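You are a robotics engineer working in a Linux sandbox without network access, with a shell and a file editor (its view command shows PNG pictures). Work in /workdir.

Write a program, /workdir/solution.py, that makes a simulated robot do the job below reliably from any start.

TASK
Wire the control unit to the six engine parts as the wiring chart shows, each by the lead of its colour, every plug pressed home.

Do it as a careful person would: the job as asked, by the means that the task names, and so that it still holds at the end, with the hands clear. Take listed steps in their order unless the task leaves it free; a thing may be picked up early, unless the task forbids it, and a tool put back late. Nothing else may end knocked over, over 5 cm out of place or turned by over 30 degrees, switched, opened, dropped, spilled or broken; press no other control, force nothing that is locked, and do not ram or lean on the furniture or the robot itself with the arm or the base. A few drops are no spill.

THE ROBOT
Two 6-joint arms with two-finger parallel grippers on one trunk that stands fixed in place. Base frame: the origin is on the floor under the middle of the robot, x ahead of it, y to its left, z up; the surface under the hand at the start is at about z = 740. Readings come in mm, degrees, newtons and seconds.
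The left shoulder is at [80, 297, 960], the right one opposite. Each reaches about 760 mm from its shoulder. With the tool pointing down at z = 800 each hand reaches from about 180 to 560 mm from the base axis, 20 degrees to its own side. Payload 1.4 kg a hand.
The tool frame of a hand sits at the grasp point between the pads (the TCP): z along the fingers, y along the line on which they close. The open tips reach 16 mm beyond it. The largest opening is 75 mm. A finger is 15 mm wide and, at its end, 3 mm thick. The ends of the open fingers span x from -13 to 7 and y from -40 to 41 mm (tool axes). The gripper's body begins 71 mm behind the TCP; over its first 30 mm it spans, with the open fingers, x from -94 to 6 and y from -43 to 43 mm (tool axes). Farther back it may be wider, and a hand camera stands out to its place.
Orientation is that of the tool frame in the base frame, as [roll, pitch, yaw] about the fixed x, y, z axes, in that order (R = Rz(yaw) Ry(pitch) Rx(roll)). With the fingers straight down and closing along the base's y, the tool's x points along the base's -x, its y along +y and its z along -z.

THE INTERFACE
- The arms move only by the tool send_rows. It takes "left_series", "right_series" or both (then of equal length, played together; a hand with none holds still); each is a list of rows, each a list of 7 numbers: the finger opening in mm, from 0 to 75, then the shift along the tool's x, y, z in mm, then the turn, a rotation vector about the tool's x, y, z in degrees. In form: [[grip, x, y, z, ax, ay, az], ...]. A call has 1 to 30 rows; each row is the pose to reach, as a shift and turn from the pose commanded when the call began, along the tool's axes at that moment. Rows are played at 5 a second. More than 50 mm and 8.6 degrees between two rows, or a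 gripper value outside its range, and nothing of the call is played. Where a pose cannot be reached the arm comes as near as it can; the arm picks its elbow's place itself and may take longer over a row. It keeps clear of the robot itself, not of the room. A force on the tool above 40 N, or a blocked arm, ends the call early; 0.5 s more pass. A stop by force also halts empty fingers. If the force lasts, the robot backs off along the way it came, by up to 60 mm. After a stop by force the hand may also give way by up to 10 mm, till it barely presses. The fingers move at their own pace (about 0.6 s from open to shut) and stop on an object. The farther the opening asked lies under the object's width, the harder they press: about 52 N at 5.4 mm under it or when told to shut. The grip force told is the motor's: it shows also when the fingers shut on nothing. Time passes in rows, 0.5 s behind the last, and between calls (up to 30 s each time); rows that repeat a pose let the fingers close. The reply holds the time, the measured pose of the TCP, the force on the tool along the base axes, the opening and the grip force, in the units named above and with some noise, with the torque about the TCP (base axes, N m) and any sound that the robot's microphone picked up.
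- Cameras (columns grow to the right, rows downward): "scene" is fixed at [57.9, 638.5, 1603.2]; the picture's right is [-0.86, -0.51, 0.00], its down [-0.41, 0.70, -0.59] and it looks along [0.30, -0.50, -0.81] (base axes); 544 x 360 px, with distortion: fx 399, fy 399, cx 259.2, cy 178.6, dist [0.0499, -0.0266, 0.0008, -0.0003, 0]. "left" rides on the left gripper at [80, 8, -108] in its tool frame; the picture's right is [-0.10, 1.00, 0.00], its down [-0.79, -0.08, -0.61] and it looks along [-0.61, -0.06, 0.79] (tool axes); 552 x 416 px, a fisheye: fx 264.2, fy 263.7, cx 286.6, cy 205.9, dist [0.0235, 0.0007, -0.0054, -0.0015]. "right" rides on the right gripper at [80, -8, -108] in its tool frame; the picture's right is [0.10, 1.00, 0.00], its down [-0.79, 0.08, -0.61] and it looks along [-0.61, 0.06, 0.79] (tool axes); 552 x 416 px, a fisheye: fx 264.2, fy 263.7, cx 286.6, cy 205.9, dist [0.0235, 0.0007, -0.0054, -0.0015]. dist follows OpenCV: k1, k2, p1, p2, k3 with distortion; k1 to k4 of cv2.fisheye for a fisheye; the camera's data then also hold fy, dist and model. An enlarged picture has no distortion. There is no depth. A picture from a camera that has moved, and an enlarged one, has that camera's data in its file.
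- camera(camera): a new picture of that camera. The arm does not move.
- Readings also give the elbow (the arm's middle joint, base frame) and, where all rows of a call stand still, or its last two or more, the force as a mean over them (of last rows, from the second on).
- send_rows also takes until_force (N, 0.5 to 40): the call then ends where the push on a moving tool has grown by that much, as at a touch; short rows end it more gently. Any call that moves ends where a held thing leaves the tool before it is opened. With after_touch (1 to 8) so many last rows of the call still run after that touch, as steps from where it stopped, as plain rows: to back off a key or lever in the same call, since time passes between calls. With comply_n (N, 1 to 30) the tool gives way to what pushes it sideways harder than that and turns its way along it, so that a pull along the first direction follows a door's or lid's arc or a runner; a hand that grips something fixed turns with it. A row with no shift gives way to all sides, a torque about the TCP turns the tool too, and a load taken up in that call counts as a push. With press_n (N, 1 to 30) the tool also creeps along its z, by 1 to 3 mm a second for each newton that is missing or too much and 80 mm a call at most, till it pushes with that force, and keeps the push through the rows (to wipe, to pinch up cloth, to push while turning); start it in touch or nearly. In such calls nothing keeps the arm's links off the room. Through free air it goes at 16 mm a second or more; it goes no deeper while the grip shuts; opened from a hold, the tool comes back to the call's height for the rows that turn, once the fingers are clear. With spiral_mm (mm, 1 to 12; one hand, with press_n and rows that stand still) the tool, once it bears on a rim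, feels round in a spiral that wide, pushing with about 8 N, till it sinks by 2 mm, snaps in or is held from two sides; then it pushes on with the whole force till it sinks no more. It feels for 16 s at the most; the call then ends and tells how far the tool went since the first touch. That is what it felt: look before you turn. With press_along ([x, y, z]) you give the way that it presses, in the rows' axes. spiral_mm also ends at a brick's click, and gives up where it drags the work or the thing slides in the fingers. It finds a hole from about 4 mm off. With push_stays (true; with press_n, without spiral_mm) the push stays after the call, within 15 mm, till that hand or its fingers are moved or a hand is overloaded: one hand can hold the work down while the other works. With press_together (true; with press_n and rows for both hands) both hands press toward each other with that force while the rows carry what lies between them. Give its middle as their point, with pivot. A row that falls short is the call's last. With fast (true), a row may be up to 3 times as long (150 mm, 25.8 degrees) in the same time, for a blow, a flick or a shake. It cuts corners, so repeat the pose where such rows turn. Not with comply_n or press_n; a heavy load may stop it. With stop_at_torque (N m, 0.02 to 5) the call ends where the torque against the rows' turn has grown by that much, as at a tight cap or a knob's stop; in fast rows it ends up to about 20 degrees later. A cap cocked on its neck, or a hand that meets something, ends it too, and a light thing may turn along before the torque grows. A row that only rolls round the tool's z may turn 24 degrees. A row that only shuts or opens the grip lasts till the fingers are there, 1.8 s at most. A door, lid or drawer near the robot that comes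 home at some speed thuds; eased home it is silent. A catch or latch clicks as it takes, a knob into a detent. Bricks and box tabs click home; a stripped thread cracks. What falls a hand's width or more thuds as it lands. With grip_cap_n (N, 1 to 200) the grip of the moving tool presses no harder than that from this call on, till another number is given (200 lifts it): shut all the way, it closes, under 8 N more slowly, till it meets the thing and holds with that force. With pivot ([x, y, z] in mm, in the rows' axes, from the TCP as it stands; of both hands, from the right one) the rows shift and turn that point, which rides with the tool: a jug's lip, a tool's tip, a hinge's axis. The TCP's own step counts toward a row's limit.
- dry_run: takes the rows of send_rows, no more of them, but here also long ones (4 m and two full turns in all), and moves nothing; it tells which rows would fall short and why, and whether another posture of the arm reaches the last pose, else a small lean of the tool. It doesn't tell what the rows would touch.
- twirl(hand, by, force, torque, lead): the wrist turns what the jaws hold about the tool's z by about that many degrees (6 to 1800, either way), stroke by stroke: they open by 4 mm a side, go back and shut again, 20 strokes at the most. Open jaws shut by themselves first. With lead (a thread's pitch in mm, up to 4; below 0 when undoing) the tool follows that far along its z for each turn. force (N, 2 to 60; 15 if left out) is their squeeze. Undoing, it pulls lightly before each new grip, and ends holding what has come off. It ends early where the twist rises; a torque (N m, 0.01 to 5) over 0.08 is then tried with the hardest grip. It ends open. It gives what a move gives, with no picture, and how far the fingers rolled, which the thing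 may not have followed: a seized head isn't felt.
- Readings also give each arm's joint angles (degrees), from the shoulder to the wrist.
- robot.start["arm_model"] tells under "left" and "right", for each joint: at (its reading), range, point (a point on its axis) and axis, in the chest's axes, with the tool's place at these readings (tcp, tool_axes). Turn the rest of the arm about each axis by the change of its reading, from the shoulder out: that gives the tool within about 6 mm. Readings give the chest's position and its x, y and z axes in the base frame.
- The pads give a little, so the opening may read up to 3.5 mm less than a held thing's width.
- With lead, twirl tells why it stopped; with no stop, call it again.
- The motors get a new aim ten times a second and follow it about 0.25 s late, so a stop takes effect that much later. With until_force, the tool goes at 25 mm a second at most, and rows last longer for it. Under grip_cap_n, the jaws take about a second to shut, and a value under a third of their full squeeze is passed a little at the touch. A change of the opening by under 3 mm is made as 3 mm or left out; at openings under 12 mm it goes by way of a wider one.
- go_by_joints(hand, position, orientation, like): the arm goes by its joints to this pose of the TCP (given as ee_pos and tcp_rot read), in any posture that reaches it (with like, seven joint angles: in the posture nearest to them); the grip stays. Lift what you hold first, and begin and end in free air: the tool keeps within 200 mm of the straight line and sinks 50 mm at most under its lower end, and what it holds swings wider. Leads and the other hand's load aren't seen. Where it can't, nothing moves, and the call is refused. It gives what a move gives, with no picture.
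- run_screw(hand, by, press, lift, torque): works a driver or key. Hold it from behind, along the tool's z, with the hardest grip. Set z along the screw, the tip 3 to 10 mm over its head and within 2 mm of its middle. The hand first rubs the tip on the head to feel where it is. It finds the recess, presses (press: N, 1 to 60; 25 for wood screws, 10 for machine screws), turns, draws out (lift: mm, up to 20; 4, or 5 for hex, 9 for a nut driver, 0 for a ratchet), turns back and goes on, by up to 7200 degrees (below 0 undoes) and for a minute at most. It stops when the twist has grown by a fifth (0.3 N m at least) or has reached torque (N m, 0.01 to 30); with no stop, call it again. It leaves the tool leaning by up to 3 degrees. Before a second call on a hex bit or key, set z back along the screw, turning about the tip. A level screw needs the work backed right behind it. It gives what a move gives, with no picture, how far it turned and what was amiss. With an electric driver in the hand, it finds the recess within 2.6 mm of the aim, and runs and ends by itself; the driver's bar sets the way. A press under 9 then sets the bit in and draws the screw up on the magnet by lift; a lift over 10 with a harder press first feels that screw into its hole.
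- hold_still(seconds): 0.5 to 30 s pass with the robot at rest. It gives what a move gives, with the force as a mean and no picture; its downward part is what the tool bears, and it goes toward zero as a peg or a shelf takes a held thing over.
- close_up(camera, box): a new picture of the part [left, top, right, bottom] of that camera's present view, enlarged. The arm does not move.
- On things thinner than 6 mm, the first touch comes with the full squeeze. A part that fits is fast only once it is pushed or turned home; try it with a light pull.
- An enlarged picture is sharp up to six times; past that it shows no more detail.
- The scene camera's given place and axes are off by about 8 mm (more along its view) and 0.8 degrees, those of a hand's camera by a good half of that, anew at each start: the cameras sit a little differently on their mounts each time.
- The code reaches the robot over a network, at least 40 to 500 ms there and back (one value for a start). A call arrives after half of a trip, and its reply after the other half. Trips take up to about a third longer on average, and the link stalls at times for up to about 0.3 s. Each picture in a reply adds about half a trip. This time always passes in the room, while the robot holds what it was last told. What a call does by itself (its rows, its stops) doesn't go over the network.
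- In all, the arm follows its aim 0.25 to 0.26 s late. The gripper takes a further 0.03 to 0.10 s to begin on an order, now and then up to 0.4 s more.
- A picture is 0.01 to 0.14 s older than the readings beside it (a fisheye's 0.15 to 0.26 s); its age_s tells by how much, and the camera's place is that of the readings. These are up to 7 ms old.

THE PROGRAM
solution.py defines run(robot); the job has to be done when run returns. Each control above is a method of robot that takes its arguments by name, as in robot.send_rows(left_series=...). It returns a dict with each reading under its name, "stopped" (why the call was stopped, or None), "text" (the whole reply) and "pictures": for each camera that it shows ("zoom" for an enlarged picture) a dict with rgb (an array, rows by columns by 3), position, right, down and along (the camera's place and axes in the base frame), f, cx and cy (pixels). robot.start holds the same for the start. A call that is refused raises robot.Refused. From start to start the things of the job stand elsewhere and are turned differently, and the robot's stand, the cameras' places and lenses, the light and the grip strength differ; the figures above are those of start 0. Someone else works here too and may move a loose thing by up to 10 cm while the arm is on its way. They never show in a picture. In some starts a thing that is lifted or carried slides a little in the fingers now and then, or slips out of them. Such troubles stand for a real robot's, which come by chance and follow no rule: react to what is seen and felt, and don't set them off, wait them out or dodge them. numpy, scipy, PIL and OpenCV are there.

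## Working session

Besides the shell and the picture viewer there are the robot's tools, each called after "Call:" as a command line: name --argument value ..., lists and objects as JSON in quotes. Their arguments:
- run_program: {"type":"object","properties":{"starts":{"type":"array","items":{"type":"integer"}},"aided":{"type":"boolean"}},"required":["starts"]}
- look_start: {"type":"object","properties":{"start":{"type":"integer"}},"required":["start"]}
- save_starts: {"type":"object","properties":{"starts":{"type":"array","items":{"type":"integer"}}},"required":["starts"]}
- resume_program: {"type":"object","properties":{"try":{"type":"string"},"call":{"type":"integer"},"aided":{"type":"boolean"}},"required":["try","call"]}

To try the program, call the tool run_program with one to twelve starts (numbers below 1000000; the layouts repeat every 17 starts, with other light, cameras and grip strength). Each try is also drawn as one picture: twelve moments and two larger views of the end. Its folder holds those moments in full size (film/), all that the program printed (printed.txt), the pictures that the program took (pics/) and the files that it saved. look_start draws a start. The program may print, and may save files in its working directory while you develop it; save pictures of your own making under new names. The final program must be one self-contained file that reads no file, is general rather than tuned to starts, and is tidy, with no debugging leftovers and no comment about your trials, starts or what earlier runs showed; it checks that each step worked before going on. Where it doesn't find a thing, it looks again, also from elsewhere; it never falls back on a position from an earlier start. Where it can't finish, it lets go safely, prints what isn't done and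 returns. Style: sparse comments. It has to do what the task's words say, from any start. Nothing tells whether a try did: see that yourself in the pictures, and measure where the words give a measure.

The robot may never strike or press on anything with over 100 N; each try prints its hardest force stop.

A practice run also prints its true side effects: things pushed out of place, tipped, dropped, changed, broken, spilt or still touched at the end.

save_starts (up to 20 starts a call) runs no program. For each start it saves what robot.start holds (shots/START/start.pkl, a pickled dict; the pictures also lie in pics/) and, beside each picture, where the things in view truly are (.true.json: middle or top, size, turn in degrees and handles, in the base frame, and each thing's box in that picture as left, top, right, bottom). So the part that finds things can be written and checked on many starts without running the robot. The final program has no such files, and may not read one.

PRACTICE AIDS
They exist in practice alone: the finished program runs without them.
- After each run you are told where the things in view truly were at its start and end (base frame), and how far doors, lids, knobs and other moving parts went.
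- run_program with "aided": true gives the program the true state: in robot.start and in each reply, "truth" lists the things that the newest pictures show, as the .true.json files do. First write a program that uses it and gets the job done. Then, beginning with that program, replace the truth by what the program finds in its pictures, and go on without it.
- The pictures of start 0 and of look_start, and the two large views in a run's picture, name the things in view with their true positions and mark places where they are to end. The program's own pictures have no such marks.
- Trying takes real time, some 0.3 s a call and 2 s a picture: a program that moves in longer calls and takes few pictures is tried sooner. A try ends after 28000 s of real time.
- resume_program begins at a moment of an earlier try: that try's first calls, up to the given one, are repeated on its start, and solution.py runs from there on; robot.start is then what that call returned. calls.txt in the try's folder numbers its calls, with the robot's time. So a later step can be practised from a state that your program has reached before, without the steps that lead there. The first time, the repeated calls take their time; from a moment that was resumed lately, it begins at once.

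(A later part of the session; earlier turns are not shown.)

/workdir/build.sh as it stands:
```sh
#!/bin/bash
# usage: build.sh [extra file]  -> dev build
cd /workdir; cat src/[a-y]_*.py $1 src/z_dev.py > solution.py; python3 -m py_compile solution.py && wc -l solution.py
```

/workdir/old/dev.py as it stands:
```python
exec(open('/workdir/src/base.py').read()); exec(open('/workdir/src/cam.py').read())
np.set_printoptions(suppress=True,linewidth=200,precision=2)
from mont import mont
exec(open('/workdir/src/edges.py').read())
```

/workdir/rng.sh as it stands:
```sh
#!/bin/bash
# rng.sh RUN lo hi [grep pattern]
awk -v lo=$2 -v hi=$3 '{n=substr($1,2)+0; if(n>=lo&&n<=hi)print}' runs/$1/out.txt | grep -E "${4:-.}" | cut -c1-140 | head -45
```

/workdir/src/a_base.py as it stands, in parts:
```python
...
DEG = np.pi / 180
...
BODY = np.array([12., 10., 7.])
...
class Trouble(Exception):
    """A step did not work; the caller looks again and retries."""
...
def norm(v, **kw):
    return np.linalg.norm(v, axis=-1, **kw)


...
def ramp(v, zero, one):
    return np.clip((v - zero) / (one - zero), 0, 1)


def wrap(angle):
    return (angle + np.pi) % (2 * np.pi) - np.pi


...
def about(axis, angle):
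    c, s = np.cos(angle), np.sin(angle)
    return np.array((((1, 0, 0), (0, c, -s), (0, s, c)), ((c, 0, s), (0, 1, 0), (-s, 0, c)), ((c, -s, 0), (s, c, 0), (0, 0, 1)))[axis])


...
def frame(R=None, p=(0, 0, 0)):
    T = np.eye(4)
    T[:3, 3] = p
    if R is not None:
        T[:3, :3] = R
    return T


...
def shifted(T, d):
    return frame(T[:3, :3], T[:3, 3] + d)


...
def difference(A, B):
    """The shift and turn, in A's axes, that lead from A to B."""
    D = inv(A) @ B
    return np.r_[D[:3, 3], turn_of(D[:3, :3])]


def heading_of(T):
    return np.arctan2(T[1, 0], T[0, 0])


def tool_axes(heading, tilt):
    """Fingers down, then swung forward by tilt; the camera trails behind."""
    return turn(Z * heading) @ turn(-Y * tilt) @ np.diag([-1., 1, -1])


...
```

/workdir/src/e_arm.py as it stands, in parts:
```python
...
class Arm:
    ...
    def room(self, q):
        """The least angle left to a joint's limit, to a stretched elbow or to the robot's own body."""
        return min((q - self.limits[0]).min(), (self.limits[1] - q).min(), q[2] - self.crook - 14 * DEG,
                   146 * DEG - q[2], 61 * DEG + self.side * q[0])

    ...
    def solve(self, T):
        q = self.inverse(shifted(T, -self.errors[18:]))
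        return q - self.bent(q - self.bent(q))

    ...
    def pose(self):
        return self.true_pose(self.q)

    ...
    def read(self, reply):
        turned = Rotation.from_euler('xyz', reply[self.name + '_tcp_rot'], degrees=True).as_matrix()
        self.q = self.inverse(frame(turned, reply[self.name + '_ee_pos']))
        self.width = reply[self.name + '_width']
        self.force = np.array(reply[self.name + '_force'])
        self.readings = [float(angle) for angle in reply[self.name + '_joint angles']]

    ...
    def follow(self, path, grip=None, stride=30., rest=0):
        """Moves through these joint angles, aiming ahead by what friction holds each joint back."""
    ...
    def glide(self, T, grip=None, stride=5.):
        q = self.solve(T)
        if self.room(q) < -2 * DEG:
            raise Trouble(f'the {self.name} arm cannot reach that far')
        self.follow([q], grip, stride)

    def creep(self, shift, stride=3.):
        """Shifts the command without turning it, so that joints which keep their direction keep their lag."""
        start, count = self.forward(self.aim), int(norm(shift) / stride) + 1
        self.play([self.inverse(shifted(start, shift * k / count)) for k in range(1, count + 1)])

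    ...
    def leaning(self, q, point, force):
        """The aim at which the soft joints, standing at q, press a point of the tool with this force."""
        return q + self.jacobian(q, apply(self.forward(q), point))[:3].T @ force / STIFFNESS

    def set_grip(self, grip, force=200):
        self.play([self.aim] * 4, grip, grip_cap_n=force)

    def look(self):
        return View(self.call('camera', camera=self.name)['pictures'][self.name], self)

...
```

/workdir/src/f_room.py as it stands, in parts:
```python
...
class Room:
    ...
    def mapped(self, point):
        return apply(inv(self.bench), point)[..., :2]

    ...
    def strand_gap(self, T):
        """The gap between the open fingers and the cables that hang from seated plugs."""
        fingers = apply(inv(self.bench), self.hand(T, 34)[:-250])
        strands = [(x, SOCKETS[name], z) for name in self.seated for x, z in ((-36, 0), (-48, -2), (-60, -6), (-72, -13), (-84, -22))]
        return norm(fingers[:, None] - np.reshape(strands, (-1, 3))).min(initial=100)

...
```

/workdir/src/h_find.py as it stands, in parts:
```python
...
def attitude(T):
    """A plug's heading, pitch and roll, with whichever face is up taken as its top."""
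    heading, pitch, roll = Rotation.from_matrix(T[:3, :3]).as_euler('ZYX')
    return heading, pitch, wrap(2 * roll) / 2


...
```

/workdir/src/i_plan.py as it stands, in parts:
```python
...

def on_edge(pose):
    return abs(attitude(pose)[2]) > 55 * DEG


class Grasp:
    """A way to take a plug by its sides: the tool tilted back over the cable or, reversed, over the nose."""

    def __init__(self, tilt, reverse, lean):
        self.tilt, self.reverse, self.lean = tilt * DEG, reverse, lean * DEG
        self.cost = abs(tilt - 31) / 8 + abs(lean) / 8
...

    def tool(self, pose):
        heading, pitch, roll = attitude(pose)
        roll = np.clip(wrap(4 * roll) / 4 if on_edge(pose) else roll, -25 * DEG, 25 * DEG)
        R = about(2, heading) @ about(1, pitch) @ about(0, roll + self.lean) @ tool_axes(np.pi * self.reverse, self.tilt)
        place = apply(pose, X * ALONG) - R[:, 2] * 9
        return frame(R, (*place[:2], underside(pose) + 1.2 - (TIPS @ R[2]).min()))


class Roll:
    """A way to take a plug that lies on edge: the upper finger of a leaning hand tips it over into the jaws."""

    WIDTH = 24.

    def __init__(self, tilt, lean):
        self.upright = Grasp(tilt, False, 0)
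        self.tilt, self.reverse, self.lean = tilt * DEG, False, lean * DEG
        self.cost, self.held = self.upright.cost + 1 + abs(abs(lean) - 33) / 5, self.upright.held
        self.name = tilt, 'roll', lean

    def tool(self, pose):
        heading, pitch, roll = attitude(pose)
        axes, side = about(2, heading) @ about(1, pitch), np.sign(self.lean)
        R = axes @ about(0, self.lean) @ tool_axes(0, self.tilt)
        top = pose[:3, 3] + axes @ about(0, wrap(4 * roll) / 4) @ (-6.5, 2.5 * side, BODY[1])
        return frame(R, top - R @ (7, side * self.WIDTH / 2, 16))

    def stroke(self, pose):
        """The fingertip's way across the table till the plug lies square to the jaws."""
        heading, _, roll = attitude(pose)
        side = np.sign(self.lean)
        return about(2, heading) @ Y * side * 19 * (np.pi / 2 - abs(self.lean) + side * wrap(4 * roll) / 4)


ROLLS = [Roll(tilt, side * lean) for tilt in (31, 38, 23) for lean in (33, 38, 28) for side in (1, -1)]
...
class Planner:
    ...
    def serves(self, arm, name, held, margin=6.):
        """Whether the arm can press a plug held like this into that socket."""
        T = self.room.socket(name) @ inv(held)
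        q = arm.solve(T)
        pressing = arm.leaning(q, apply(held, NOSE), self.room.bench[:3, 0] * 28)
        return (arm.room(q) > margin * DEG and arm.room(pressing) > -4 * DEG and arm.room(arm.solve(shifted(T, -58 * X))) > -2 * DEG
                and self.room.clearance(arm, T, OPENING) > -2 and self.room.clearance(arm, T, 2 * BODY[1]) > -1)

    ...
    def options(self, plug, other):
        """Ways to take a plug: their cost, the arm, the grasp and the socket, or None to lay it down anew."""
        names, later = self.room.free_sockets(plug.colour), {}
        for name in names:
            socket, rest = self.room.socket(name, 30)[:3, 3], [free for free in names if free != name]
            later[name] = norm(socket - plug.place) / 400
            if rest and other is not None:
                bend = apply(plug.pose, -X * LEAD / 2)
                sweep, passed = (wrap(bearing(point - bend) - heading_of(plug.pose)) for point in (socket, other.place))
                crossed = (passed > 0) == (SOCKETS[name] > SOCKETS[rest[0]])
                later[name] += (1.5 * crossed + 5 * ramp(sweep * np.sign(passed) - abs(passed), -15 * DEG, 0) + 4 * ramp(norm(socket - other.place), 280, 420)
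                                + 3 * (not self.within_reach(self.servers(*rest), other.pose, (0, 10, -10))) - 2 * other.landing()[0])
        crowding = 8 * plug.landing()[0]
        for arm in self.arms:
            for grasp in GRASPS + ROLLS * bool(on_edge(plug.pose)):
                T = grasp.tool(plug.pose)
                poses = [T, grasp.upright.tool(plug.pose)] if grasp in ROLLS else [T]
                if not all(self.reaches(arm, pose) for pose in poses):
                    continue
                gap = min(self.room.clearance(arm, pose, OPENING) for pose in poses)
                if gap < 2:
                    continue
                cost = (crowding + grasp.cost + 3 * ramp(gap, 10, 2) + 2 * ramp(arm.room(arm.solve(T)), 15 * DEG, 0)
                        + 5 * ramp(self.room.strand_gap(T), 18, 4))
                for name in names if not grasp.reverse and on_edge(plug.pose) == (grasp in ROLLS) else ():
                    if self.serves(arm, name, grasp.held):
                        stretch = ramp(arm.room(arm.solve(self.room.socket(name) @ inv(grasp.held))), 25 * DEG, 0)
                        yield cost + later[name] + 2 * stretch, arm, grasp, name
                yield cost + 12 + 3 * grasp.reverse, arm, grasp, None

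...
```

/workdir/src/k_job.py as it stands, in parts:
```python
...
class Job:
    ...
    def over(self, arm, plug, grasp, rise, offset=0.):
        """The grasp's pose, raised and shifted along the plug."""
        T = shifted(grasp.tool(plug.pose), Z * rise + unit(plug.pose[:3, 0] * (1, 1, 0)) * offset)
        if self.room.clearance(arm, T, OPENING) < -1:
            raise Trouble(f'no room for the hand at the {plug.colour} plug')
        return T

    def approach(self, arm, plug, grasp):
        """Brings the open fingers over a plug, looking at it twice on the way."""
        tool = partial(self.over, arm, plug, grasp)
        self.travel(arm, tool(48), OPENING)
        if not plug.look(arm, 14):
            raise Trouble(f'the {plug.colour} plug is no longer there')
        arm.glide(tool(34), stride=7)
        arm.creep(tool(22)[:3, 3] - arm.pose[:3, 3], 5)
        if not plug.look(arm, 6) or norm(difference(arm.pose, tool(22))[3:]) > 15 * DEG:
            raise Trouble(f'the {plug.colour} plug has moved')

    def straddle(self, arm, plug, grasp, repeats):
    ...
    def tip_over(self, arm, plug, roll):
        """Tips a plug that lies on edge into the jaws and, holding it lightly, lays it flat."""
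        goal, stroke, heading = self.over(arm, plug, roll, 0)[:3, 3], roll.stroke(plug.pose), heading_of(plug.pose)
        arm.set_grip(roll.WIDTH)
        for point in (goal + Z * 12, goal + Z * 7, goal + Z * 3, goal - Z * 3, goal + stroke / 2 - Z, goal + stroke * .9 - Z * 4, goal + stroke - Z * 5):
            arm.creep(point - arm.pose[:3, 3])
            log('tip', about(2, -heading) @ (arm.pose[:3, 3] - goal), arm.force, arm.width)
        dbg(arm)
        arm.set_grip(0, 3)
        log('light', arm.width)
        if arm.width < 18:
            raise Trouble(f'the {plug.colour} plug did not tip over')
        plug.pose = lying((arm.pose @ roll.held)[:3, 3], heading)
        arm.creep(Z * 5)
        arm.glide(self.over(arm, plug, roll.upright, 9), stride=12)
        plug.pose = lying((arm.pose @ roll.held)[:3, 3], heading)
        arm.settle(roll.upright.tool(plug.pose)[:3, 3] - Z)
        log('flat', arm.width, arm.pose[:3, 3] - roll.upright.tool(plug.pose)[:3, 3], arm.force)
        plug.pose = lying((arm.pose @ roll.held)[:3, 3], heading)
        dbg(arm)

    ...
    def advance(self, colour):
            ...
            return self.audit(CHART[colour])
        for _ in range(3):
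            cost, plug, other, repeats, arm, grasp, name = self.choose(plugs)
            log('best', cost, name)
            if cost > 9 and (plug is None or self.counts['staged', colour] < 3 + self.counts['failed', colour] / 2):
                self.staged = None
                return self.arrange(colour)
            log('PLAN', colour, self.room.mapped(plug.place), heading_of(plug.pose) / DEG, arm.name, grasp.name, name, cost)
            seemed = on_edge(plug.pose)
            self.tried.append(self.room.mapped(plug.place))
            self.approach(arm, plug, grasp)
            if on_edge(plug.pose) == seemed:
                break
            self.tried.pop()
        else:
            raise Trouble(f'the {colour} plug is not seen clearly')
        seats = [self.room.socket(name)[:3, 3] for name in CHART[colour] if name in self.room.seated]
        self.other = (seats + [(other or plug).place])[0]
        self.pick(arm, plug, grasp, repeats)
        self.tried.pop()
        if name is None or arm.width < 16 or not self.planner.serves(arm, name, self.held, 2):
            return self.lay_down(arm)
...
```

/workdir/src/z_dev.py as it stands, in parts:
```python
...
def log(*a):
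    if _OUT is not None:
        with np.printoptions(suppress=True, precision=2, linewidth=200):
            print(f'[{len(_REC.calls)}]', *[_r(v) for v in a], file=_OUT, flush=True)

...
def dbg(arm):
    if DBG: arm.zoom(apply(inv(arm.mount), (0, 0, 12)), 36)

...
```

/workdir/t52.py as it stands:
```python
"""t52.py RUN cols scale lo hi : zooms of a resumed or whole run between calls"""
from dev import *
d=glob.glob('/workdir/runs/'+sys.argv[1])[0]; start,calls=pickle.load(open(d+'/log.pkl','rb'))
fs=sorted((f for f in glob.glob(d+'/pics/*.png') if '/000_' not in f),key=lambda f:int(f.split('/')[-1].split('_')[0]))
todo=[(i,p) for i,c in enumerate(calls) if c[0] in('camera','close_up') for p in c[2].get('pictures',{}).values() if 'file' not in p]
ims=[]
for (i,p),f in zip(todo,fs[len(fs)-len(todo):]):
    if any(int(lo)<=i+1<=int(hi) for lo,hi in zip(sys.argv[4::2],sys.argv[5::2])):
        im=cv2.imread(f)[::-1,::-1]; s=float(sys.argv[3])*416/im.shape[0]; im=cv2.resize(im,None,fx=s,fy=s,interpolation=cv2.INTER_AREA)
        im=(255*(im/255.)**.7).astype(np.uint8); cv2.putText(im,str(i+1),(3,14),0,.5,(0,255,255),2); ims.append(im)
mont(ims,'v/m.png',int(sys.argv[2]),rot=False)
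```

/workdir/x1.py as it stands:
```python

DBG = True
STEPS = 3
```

```bash
cd /workdir && grep -E "STEP" runs/038_start147/out.txt | awk '{printf "%s ",$1}' | cut -c1-300; echo; grep -E "STEP" runs/038_start113/out.txt | awk '{printf "%s ",$1}' | cut -c1-200; python3 - <<'E'
p='src/k_job.py'; s=open(p).read()
s=s.replace("""arm.force, arm.width)
        dbg(arm)
        arm.set_grip(0, 3)""","""arm.force, arm.width)
            dbg(arm)
        arm.set_grip(0, 3)""")
open(p,'w').write(s)
E
printf "DBG = True\nSTEPS = 2\n" > x1.py; sed -i '1i\\' x1.py; ./build.sh x1.py
```

```text
[26] [63] [98] [134] [167] [196] [236] [275] [315] [347] [381] [415] [448] [498] [506] [544] [562] [593] [613] [633] [667] [692] [700] [742] [873] [895] [917] [963] [999] [1033] [1072] [1112] [1172] [1193] [1230] [1266] [1309] [1328] [1356] [1396] [1434] [1465] [1498] [1533] [1568] [1602] [1639] [16

[24] [59] [97] [128] [157] [195] [234] [270] [307] [322] [350] [388] [438] [458] [484] [534] [541] [583] [615] [649] [680] [718] [755] [787] [823] [859] [893] [930] [937] [944] [979] [1008] [1040] [10
2287 solution.py
```

```bash
cd /workdir && printf "038_start147 593\n038_start113 438\n031_start62 530\n" > resume.txt
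```

```text
(no output)
```

Call:
resume_program --try "038_start147" --call 593

```text
start 147: the program ran to its end; ended at 1456 s after 56 calls; force stops 0; side effects: none; picture: runs/039_start147/film.png
truly, at the start (base frame, mm): blue lead middle [486.0, -127.0, 781.0]; blue plug middle [438.0, -32.0, 747.0], turned 29.0 degrees; blue plug middle [478.0, -10.0, 747.0], turned 29.0 degrees; red lead middle [387.0, -37.0, 743.0]; red plug middle [397.0, 93.0, 747.0], turned -14.0 degrees; red plug middle [442.0, 81.0, 747.0], turned -14.0 degrees; yellow lead middle [332.0, -221.0, 743.0]; yellow plug middle [259.0, -113.0, 747.0], turned 24.0 degrees; yellow plug middle [301.0, -94.0, 747.0], turned 24.0 degrees; green lead middle [313.0, 415.0, 743.0]; green plug middle [252.0, 300.0, 747.0], turned 162.0 degrees; green plug middle [296.0, 286.0, 747.0], turned 162.0 degrees; orange lead middle [270.0, 162.0, 743.0]; orange plug middle [263.0, 32.0, 747.0], turned -173.0 degrees; orange plug middle [308.0, 38.0, 747.0], turned -173.0 degrees; white lead middle [467.0, 362.0, 769.0]
truly, at the end (base frame, mm): blue lead middle [341.0, 244.0, 759.0]; blue plug middle [313.0, 141.0, 752.0], turned -149.0 degrees; blue plug middle [418.0, 126.0, 753.0], turned -67.0 degrees; red lead middle [381.0, 300.0, 762.0]; red plug middle [479.0, 452.0, 788.0], turned -89.0 degrees; red plug middle [479.0, 150.0, 788.0], turned -90.0 degrees; yellow lead middle [316.0, -206.0, 744.0]; yellow plug middle [359.0, -339.0, 747.0], turned 33.0 degrees; yellow plug middle [429.0, -273.0, 747.0], turned 40.0 degrees; green lead middle [418.0, 245.0, 753.0]; green plug middle [395.0, 323.0, 751.0], turned 93.0 degrees; green plug middle [333.0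, 301.0, 752.0], turned 3.0 degrees; orange lead middle [403.0, -438.0, 745.0]; orange plug middle [262.0, -457.0, 747.0], turned -91.0 degrees; orange plug middle [290.0, -406.0, 747.0], turned -90.0 degrees; white lead middle [277.0, 134.0, 746.0]
Not done: blue plug in socket AIR, green plug in socket OXYGEN, blue plug in socket 1, yellow plug in socket 3, green plug in socket 4, orange plug in socket 5, white plug in socket 6, yellow plug in socket CRANK, white plug in socket COIL, orange plug in socket THROTTLE.
```

```bash
cd /workdir; cut -c1-110 runs/039_start147/out.txt | grep -vE "bench|nose|press" | head -50; python3 t52.py 039_start147 8 0.5 600 660
```

```text
[593] STEP blue
[596] inspect blue 0.63 0.96 [304.67 148.83 751.65] [-60.41  -0.26 -80.9 ]
[597] inspect blue 0.55 0.88 [392.15 101.43 750.03] [-31.48   0.69 -82.69]
[597] best 4.42 AIR
[597] PLAN blue [-90.94   3.25] -31.48 left (31 roll 33) AIR 4.42
[599] inspect blue 0.56 0.92 [398.89 103.11 750.54] [-31.36   0.43 -83.47]
[602] inspect blue 0.52 0.82 [398.59 102.65 751.95] [-31.91  -0.57 -83.31]
[604] tip [-1.28  2.18 10.09] [-1.4  2.3  1.7] 24.2
[606] tip [-2.44  1.22  7.21] [-2.7  1.3  1.8] 24.2
[608] tip [ 0.98 -0.02  2.34] [-0.6  2.2  1.5] 24.2
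[610] tip [1.91 0.46 0.46] [-1.7  1.4  3.2] 24.2
[612] tip [ 4.66  7.21 -0.67] [-0.3 -0.7  2.2] 24.2
[614] tip [ 2.04 12.34 -4.  ] [-1.7 -3.5  2.3] 24.2
[616] tip [ 2.52 21.66 -4.01] [-0.9 -3.3  2.7] 24.2
[618] light 13.9
[618] TROUBLE the blue plug did not tip over
[620] STEP blue
[623] inspect blue 0.64 0.87 [302.89 148.27 754.43] [-59.83   0.98 -74.09]
[624] inspect blue 0.49 0.88 [402.68 119.31 751.91] [-31.25   3.32 -74.66]
[624] best 4.05 AIR
[624] PLAN blue [-80.38  21.11] -31.25 left (31 roll 33) AIR 4.05
[626] inspect blue 0.59 0.71 [409.02 121.   752.3 ] [-31.96   1.75 -75.48]
[629] inspect blue 0.65 0.71 [409.58 120.49 752.38] [-32.1    1.75 -75.79]
[631] tip [-1.98  0.88 11.  ] [-1.4  1.   1.5] 24.0
[633] tip [-2.81  0.86  5.7 ] [-1.8  0.8  0.9] 24.0
[635] tip [-1.11  0.53  2.77] [-1.5  1.4  1.9] 24.0
[637] tip [ 0.8   2.81 -0.73] [-2.7  0.9  3.5] 24.0
[639] tip [ 3.81  8.06 -0.3 ] [ 0.4 -1.9  0. ] 24.0
[641] tip [ 2.48 20.18 -5.19] [ 0.3 -1.7  2. ] 24.0
[643] tip [ 2.5  20.68 -5.17] [-0.5 -4.3  3.3] 23.8
[645] light 13.8
[645] TROUBLE the blue plug did not tip over
[649] cpu 4.86
```

View /workdir/v/m.png

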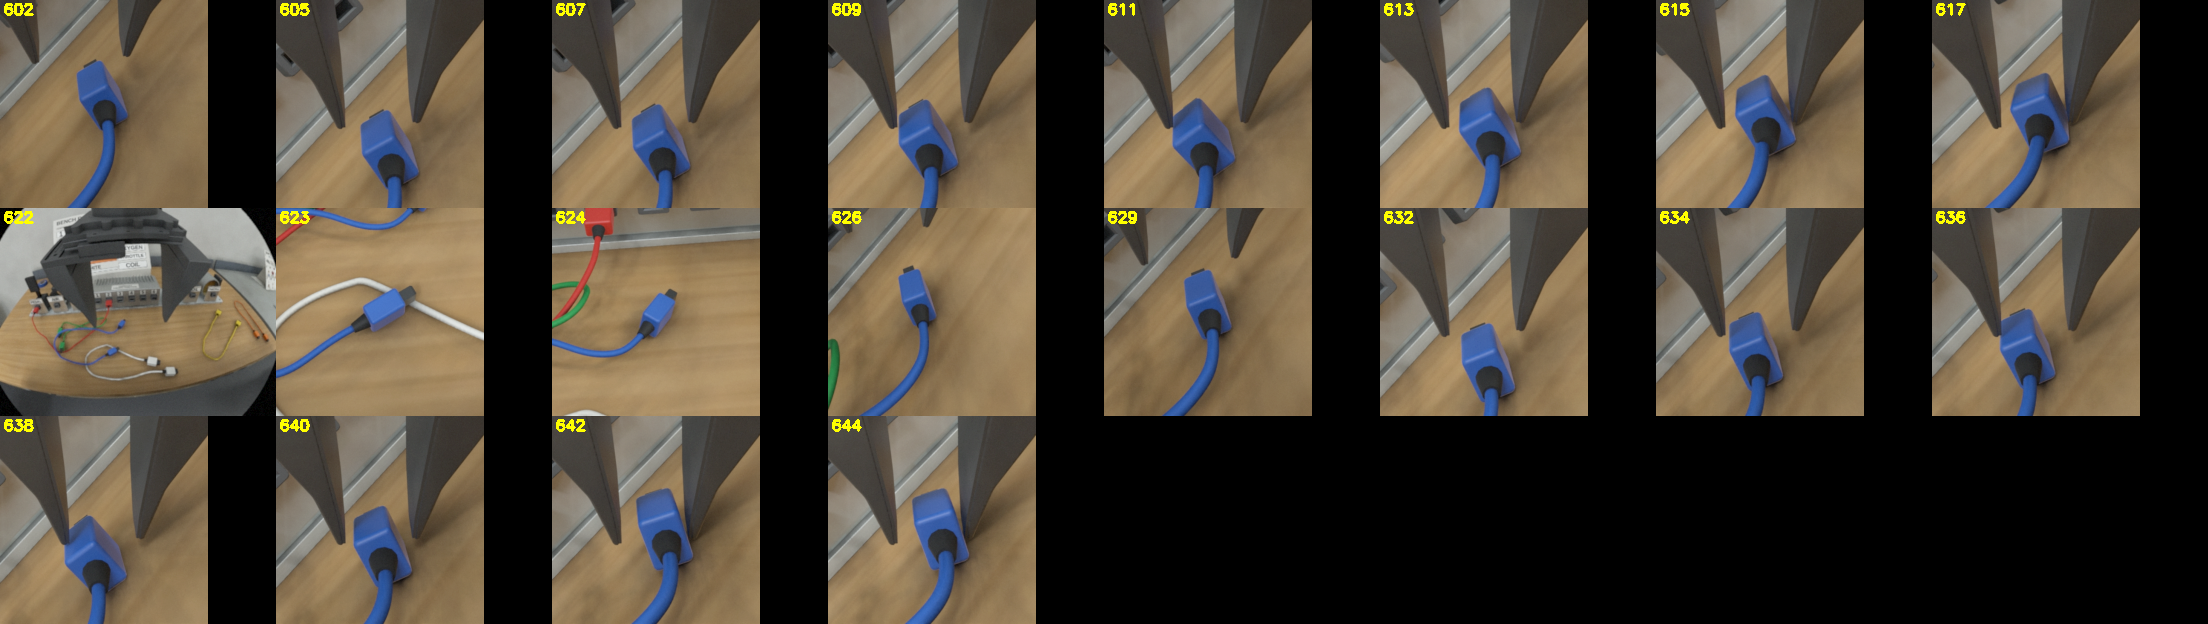

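```bash
cd /workdir && python3 - <<'E'
p='src/i_plan.py'; s=open(p).read()
s=s.replace("WIDTH = 24.","WIDTH = 22.")
old=s[s.index("    def tool(self, pose):\n        heading, pitch, roll = attitude(pose)\n        axes, side"):s.index("ROLLS = ")]
new='''    def tool(self, pose):
        heading, pitch, _ = attitude(pose)
        axes = about(2, heading) @ about(1, pitch)
        R = axes @ about(0, self.lean) @ tool_axes(0, self.tilt)
        top = pose[:3, 3] + axes @ about(0, slant_of(pose)) @ (-6.5, -np.sign(self.lean), BODY[1])
        return frame(R, top - R @ self.tip)

    def sweep(self, pose):
        """The angle through which the plug turns till it lies square to the jaws."""
        return np.pi / 2 - abs(self.lean) + np.sign(self.lean) * slant_of(pose)

    def stroke(self, pose):
        """The fingertip's way across the table meanwhile."""
        return about(2, heading_of(pose)) @ Y * np.sign(self.lean) * 19 * self.sweep(pose)


'''
s=s.replace(old,new)
s=s.replace("        self.name = tilt, 'roll', lean\n","        self.tip = np.array([7, np.sign(lean) * self.WIDTH / 2, 16])\n        self.name = tilt, 'roll', lean\n")
s=s.replace('''def on_edge(pose):
    return abs(attitude(pose)[2]) > 55 * DEG
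''','''def on_edge(pose):
    return abs(attitude(pose)[2]) > 55 * DEG


def slant_of(pose):
    """How far a plug is rolled from lying squarely, flat or on edge."""
    roll = attitude(pose)[2]
    return wrap(4 * roll) / 4 if on_edge(pose) else roll
''')
s=s.replace('''        heading, pitch, roll = attitude(pose)
        roll = np.clip(wrap(4 * roll) / 4 if on_edge(pose) else roll, -25 * DEG, 25 * DEG)
''','''        heading, pitch, _ = attitude(pose)
        roll = np.clip(slant_of(pose), -25 * DEG, 25 * DEG)
''')
s=s.replace('''                        + 5 * ramp(self.room.strand_gap(T), 18, 4))
''','''                        + 5 * ramp(self.room.strand_gap(T), 18, 4))
                if grasp in ROLLS:
                    cost += np.sign(grasp.lean) * slant_of(plug.pose) / (10 * DEG)
''')
open(p,'w').write(s)
p='src/k_job.py'; s=open(p).read()
old=s[s.index("        for point in (goal + Z * 12, goal + Z * 7"):s.index("        arm.set_grip(0, 3)")]
new='''        for rise in (12, 7, 3, 0):
            arm.creep(goal + Z * rise - arm.pose[:3, 3])
            log('tip', about(2, -heading) @ (arm.pose[:3, 3] - goal), arm.force, arm.width)
        dbg(arm)
        start = frame(arm.pose[:3, :3], goal)
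        for share in (0, .33, .67, 1):
            q = arm.solve(shifted(start, stroke * share))
            arm.follow([arm.leaning(q, roll.tip, -5 * Z)], stride=4)
            log('tip', about(2, -heading) @ (arm.pose[:3, 3] - goal), arm.force, arm.width)
            dbg(arm)
'''
s=s.replace(old,new)
s=s.replace("        arm.creep(Z * 5)\n        arm.glide(self.over(arm, plug, roll.upright, 9), stride=12)","        arm.glide(shifted(arm.pose, Z * 5))\n        arm.glide(self.over(arm, plug, roll.upright, 9), stride=12)")
open(p,'w').write(s)
E
./build.sh x1.py
```

```text
2304 solution.py
```

Call:
resume_program --try "038_start147" --call 593

```text
start 147: the program ran to its end; ended at 1489 s after 66 calls; force stops 0; side effects: none; picture: runs/040_start147/film.png
truly, at the start (base frame, mm): blue lead middle [486.0, -127.0, 781.0]; blue plug middle [438.0, -32.0, 747.0], turned 29.0 degrees; blue plug middle [478.0, -10.0, 747.0], turned 29.0 degrees; red lead middle [387.0, -37.0, 743.0]; red plug middle [397.0, 93.0, 747.0], turned -14.0 degrees; red plug middle [442.0, 81.0, 747.0], turned -14.0 degrees; yellow lead middle [332.0, -221.0, 743.0]; yellow plug middle [259.0, -113.0, 747.0], turned 24.0 degrees; yellow plug middle [301.0, -94.0, 747.0], turned 24.0 degrees; green lead middle [313.0, 415.0, 743.0]; green plug middle [252.0, 300.0, 747.0], turned 162.0 degrees; green plug middle [296.0, 286.0, 747.0], turned 162.0 degrees; orange lead middle [270.0, 162.0, 743.0]; orange plug middle [263.0, 32.0, 747.0], turned -173.0 degrees; orange plug middle [308.0, 38.0, 747.0], turned -173.0 degrees; white lead middle [467.0, 362.0, 769.0]
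truly, at the end (base frame, mm): blue lead middle [304.0, 304.0, 756.0]; blue plug middle [315.0, 146.0, 754.0], turned 34.0 degrees; blue plug middle [479.0, 356.0, 788.0], turned 90.0 degrees; red lead middle [382.0, 299.0, 760.0]; red plug middle [479.0, 452.0, 788.0], turned -89.0 degrees; red plug middle [479.0, 150.0, 788.0], turned -90.0 degrees; yellow lead middle [316.0, -206.0, 744.0]; yellow plug middle [359.0, -339.0, 747.0], turned 33.0 degrees; yellow plug middle [429.0, -273.0, 747.0], turned 40.0 degrees; green lead middle [417.0, 244.0, 753.0]; green plug middle [395.0, 323.0, 751.0], turned 93.0 degrees; green plug middle [333.0, 297.0, 754.0], turned -50.0 degrees; orange lead middle [403.0, -438.0, 745.0]; orange plug middle [262.0, -457.0, 747.0], turned -91.0 degrees; orange plug middle [290.0, -406.0, 747.0], turned -90.0 degrees; white lead middle [277.0, 134.0, 746.0]
Not done: green plug in socket OXYGEN, blue plug in socket 1, yellow plug in socket 3, green plug in socket 4, orange plug in socket 5, white plug in socket 6, yellow plug in socket CRANK, white plug in socket COIL, orange plug in socket THROTTLE.
```

```bash
cd /workdir; cut -c1-110 runs/040_start147/out.txt | grep -vE "bench|nose|press|\] held" | head -60; python3 t52.py 040_start147 8 0.5 600 625 660 690
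```

```text
[593] STEP blue
[596] inspect blue 0.62 0.97 [305.03 148.91 751.03] [-60.35  -0.08 -81.04]
[597] inspect blue 0.55 0.88 [392.47 101.46 749.63] [-31.49   0.57 -82.86]
[597] best 5.19 AIR
[597] PLAN blue [-90.62   3.28] -31.49 left (31 roll 33) AIR 5.19
[599] inspect blue 0.54 0.94 [398.78 103.11 750.58] [-31.51   0.4  -83.55]
[602] inspect blue 0.57 0.85 [399.03 102.83 751.39] [-31.54   0.35 -83.68]
[604] tip [-1.44  1.69  9.54] [-2.   1.8  1. ] 22.1
[605] tip [-0.11  0.64  7.61] [-1.   2.5  0.9] 22.1
[606] tip [0.56 0.26 3.2 ] [-1.6  2.7  1.3] 22.1
[607] tip [ 1.02 -0.15  2.3 ] [-0.3  1.7  2.6] 22.1
[609] tip [ 0.06  0.45 -0.19] [-1.  -0.9  6.7] 22.4
[611] tip [ 0.11  4.48 -0.42] [-0.2 -3.3  6.8] 22.6
[613] tip [-0.3  15.19 -2.52] [ 2.  -0.9  4.6] 22.4
[615] tip [-3.15 18.38 -5.19] [ 0.  -1.6  6.1] 22.1
[617] light 19.8
[622] flat 19.8 [ 2.1  -1.34  2.24] [-0.8  0.3  6. ]
[624] grip 19.0
[631] sight 0.72 [ 1.36 -0.46 -0.38  0.18  1.19  0.45]
[642] touch [ 2.05  0.12 -0.02]
[645] HEARD snap
[647] SEATED AIR
[647] STEP blue
[650] inspect blue 0.67 0.51 [312.67 153.27 748.5 ] [-49.17   1.84  -0.6 ]
[650] best 4.97 1
[650] PLAN blue [-170.33   55.29] -49.17 left (23 False 0) 1 4.97
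[652] inspect blue 0.61 0.87 [310.97 151.87 753.98] [-47.09   6.69  54.99]
[655] inspect blue 0.7 0.8 [312.26 151.89 755.51] [-46.75   5.92  55.48]
[655] TROUBLE the blue plug has moved
[659] cpu 7.29
```

View /workdir/v/m.png

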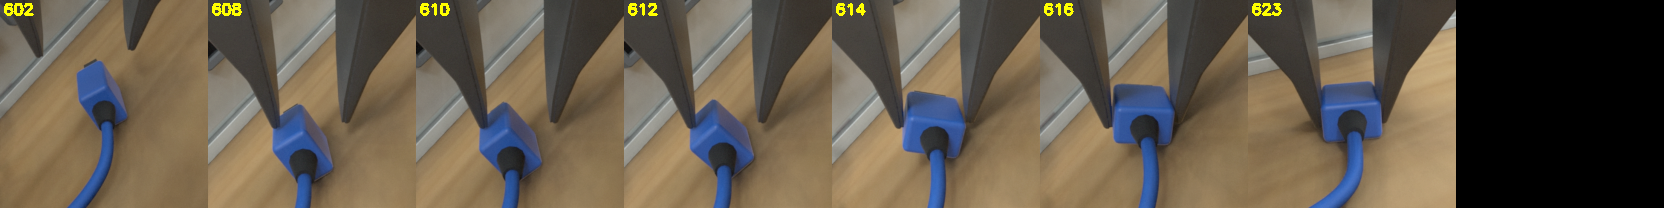

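```bash
cd /workdir && python3 - <<'E'
p='src/i_plan.py'; s=open(p).read()
s=s.replace("abs(attitude(pose)[2]) > 55 * DEG","abs(attitude(pose)[2]) > 42 * DEG")
s=s.replace("    return wrap(4 * roll) / 4 if on_edge(pose) else roll\n","    return roll - np.copysign(np.pi / 2, roll) * on_edge(pose)\n")
s=s.replace("                    cost += np.sign(grasp.lean) * slant_of(plug.pose) / (10 * DEG)\n","                    cost += 12 * ramp(grasp.sweep(plug.pose), 50 * DEG, 100 * DEG) - 2\n")
s=s.replace("arm.room(arm.solve(shifted(T, -58 * X))) > -2 * DEG","arm.room(arm.solve(shifted(T, -58 * X))) > (margin - 4) * DEG")
open(p,'w').write(s)
p='src/k_job.py'; s=open(p).read()
s=s.replace('''        """Brings the open fingers over a plug, looking at it twice on the way."""
        tool = partial(self.over, arm, plug, grasp)
''','''        """Brings the open fingers over a plug, looking at it twice; tells whether it lies the way up that it seemed to."""
        tool, seemed = partial(self.over, arm, plug, grasp), on_edge(plug.pose)
''')
s=s.replace('''        arm.glide(tool(34), stride=7)
        arm.creep(tool(22)[:3, 3] - arm.pose[:3, 3], 5)
        if not plug.look(arm, 6) or norm(difference(arm.pose, tool(22))[3:]) > 15 * DEG:
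            raise Trouble(f'the {plug.colour} plug has moved')
''','''        if on_edge(plug.pose) != seemed:
            return False
        arm.glide(tool(34), stride=7)
        arm.creep(tool(22)[:3, 3] - arm.pose[:3, 3], 5)
        if not plug.look(arm, 6) or on_edge(plug.pose) == seemed and norm(difference(arm.pose, tool(22))[3:]) > 15 * DEG:
            raise Trouble(f'the {plug.colour} plug has moved')
        return on_edge(plug.pose) == seemed
''')
s=s.replace('''            seemed = on_edge(plug.pose)
            self.tried.append(self.room.mapped(plug.place))
            self.approach(arm, plug, grasp)
            if on_edge(plug.pose) == seemed:
                break
''','''            self.tried.append(self.room.mapped(plug.place))
            if self.approach(arm, plug, grasp):
                break
''')
open(p,'w').write(s)
E
for a in "63 236 260" "63 296 372" "92 385 428" ; do set -- $a; echo "== $1"; ./rng.sh 038_start$1 $2 $3 "PLAN|TROUBLE|HEARD|lag|SEATED|press|pinch|grip|down" | cut -c1-130; done; python3 maps.py 038_start63 190 390 038_start92 340 470
```

```text
== 63
[237] HEARD snap
[237] press 22.0 [ 6.15  3.   -0.94] [-2.6 -1.7  1.6] snap
[239] SEATED 2
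[243] PLAN red [-69.13  58.12] 0.94 left (31 False 0) PEDAL 6.28
[253] down 0.0 0 0.0 [ 1.72 -0.82  2.05] [-1.1 -2.7  7. ]
[254] grip 19.3
[259] HEARD pop
== 63
[302] press 22.0 [1.6  0.3  0.26] [-1.6 -1.2  0.4] False
[325] PLAN stage red left [-64.52 392.02] ([-160.  160.] -30.0 85.0 0.75 1.16 -3.69 -3.69)
[334] pinch 1.7 [4.99 4.39 0.96] [-0.5  0.6  2.9]
[337] lag 21.72 [-5.   0.7 -0.6]
[340] TROUBLE the red lead is caught
[360] PLAN stage red left [-111.64  450.83] ([-190.  310.] -50.0 160.0 4.2 5.05 -5.15 -5.15)
[367] pinch 2.6 [3.   0.56 1.31] [-3.4 -2.3  2.8]
[370] HEARD pop
== 92
[394] down 0.0 0 4.0 [3.78 1.23 1.13] [ 2.2 -1.6  1.6]
[395] grip 0.0
[395] TROUBLE the blue plug is not held squarely
[414] PLAN stage blue left [-97.73  87.13] ([-160.   25.] -30.0 85.0 2.32 4.14 7.05 7.05)
[423] pinch 3.1 [ 1.95 -2.31  0.86] [-0.3 -0.1  9.5]
[425] lag 13.96 [ -6.1   6.  -10.9]
[426] HEARD pop
[427] HEARD pop
```

View /workdir/v/m.png

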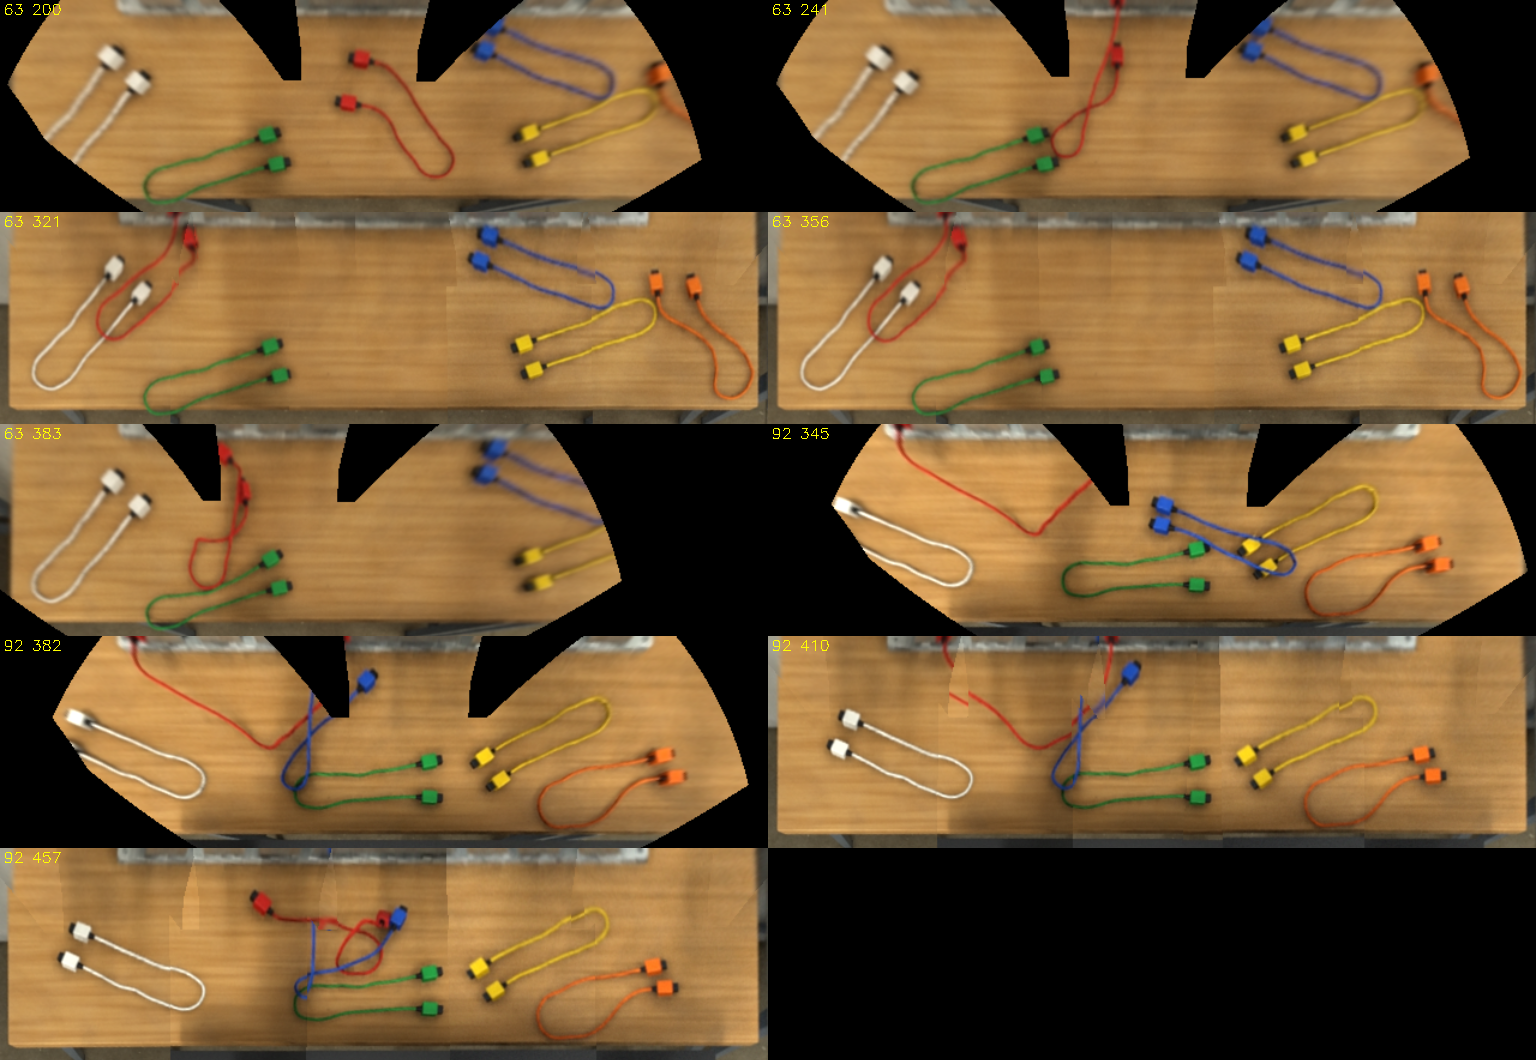

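```bash
cd /workdir && for a in "104 1155 1186" "104 1380 1454" "130 420 525" "130 1320 1345" ; do set -- $a; echo "== $1"; ./rng.sh 038_start$1 $2 $3 "PLAN|TROUBLE|HEARD|lag|SEATED|press|pinch|grip|down|lay" | cut -c1-130; done; python3 maps.py 038_start104 1155 1175 038_start104 1250 1275 038_start104 1405 1445 038_start130 480 520 038_start130 1280 1335
```

```text
== 104
[1155] press 5 [ 6.46 -1.89  1.06] [-5.5 -0.5 -0.6] False
[1157] HEARD snap
[1157] press 22.0 [ 5.11  2.95 -0.88] [ 0.   0.  -0.2] snap
[1159] SEATED 6
[1171] PLAN stage orange right [ -70.13 -229.08] ([-205. -140.] -70.0 250.0 1.75 3.97 -97.32 -97.32)
[1179] pinch 4.3 [ 1.26 -0.93  1.35] [-3.1 -1.8  6.4]
[1180] lag 12.32 [-1.7  0.4 -1.6]
[1181] lag 16.78 [ 0.7  1.  -7.3]
[1182] HEARD pop
[1184] HEARD pop
== 104
[1382] press 5 [ 7.21 -0.54  0.11] [-6.6  0.1 -1.8] False
[1384] HEARD snap
[1384] press 22.0 [ 6.47  2.63 -1.4 ] [-1.  -0.8 -2.6] snap
[1386] SEATED COIL
[1389] PLAN white [-168.74 -347.37] 9.49 right (12 False 0) 6 7.83
[1401] down 0.3 20 4.0 [-2.9  -2.69  0.24] [ 0.4 -0.1 -1.3]
[1402] grip 19.1
[1403] TROUBLE the right arm stopped short: out of reach
[1403] lay [ -85. -390.] [-18.56   0.     0.  ] 19.1
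[1439] PLAN stage white right [ -36.98 -334.25] ([-115. -245.] -110.0 85.0 1.48 7.27 146.06 146.06)
[1449] pinch 1.6 [-6.31  1.68  1.06] [-1.2  0.2  6.4]
[1451] lag 17.95 [-0.1  3.2 -7.2]
[1452] HEARD pop
== 130
[431] PLAN stage blue left [-175.95   65.87] ([-250.  355.] 60.0 90.0 0.0 4.8 -22.9 -22.9)
[439] pinch 3.0 [-1.28 -1.76  3.31] [-1.2  0.   9.9]
[476] TROUBLE audit: not home 1 None
[510] PLAN stage blue left [-180.05  294.09] ([-160.   10.] -10.0 70.0 1.0 2.89 44.07 44.07)
[517] pinch 2.3 [1.18 0.55 3.51] [-1.2  0.  11.3]
[523] HEARD pop
== 130
[1322] press 5 [ 6.15 -0.71  1.64] [-6.7  0.4 -0.9] False
[1324] HEARD snap
[1324] press 22.0 [ 6.54  1.22 -1.28] [ 0.8  0.8 -2.3] snap
[1326] SEATED THROTTLE
[1329] PLAN orange [ -66.96 -256.14] 32.22 right (38 False 0) 5 8.19
[1336] down 0.0 0 0.0 [-0.09  1.2   1.2 ] [-3.6 -2.   3.9]
[1337] grip 19.1
[1340] lag 14.03 [-2.4 -2.8 -2.2]
[1341] HEARD pop
[1341] lag 22.48 [-2.3 -3.3 -0.3]
[1344] TROUBLE the orange lead is caught
```

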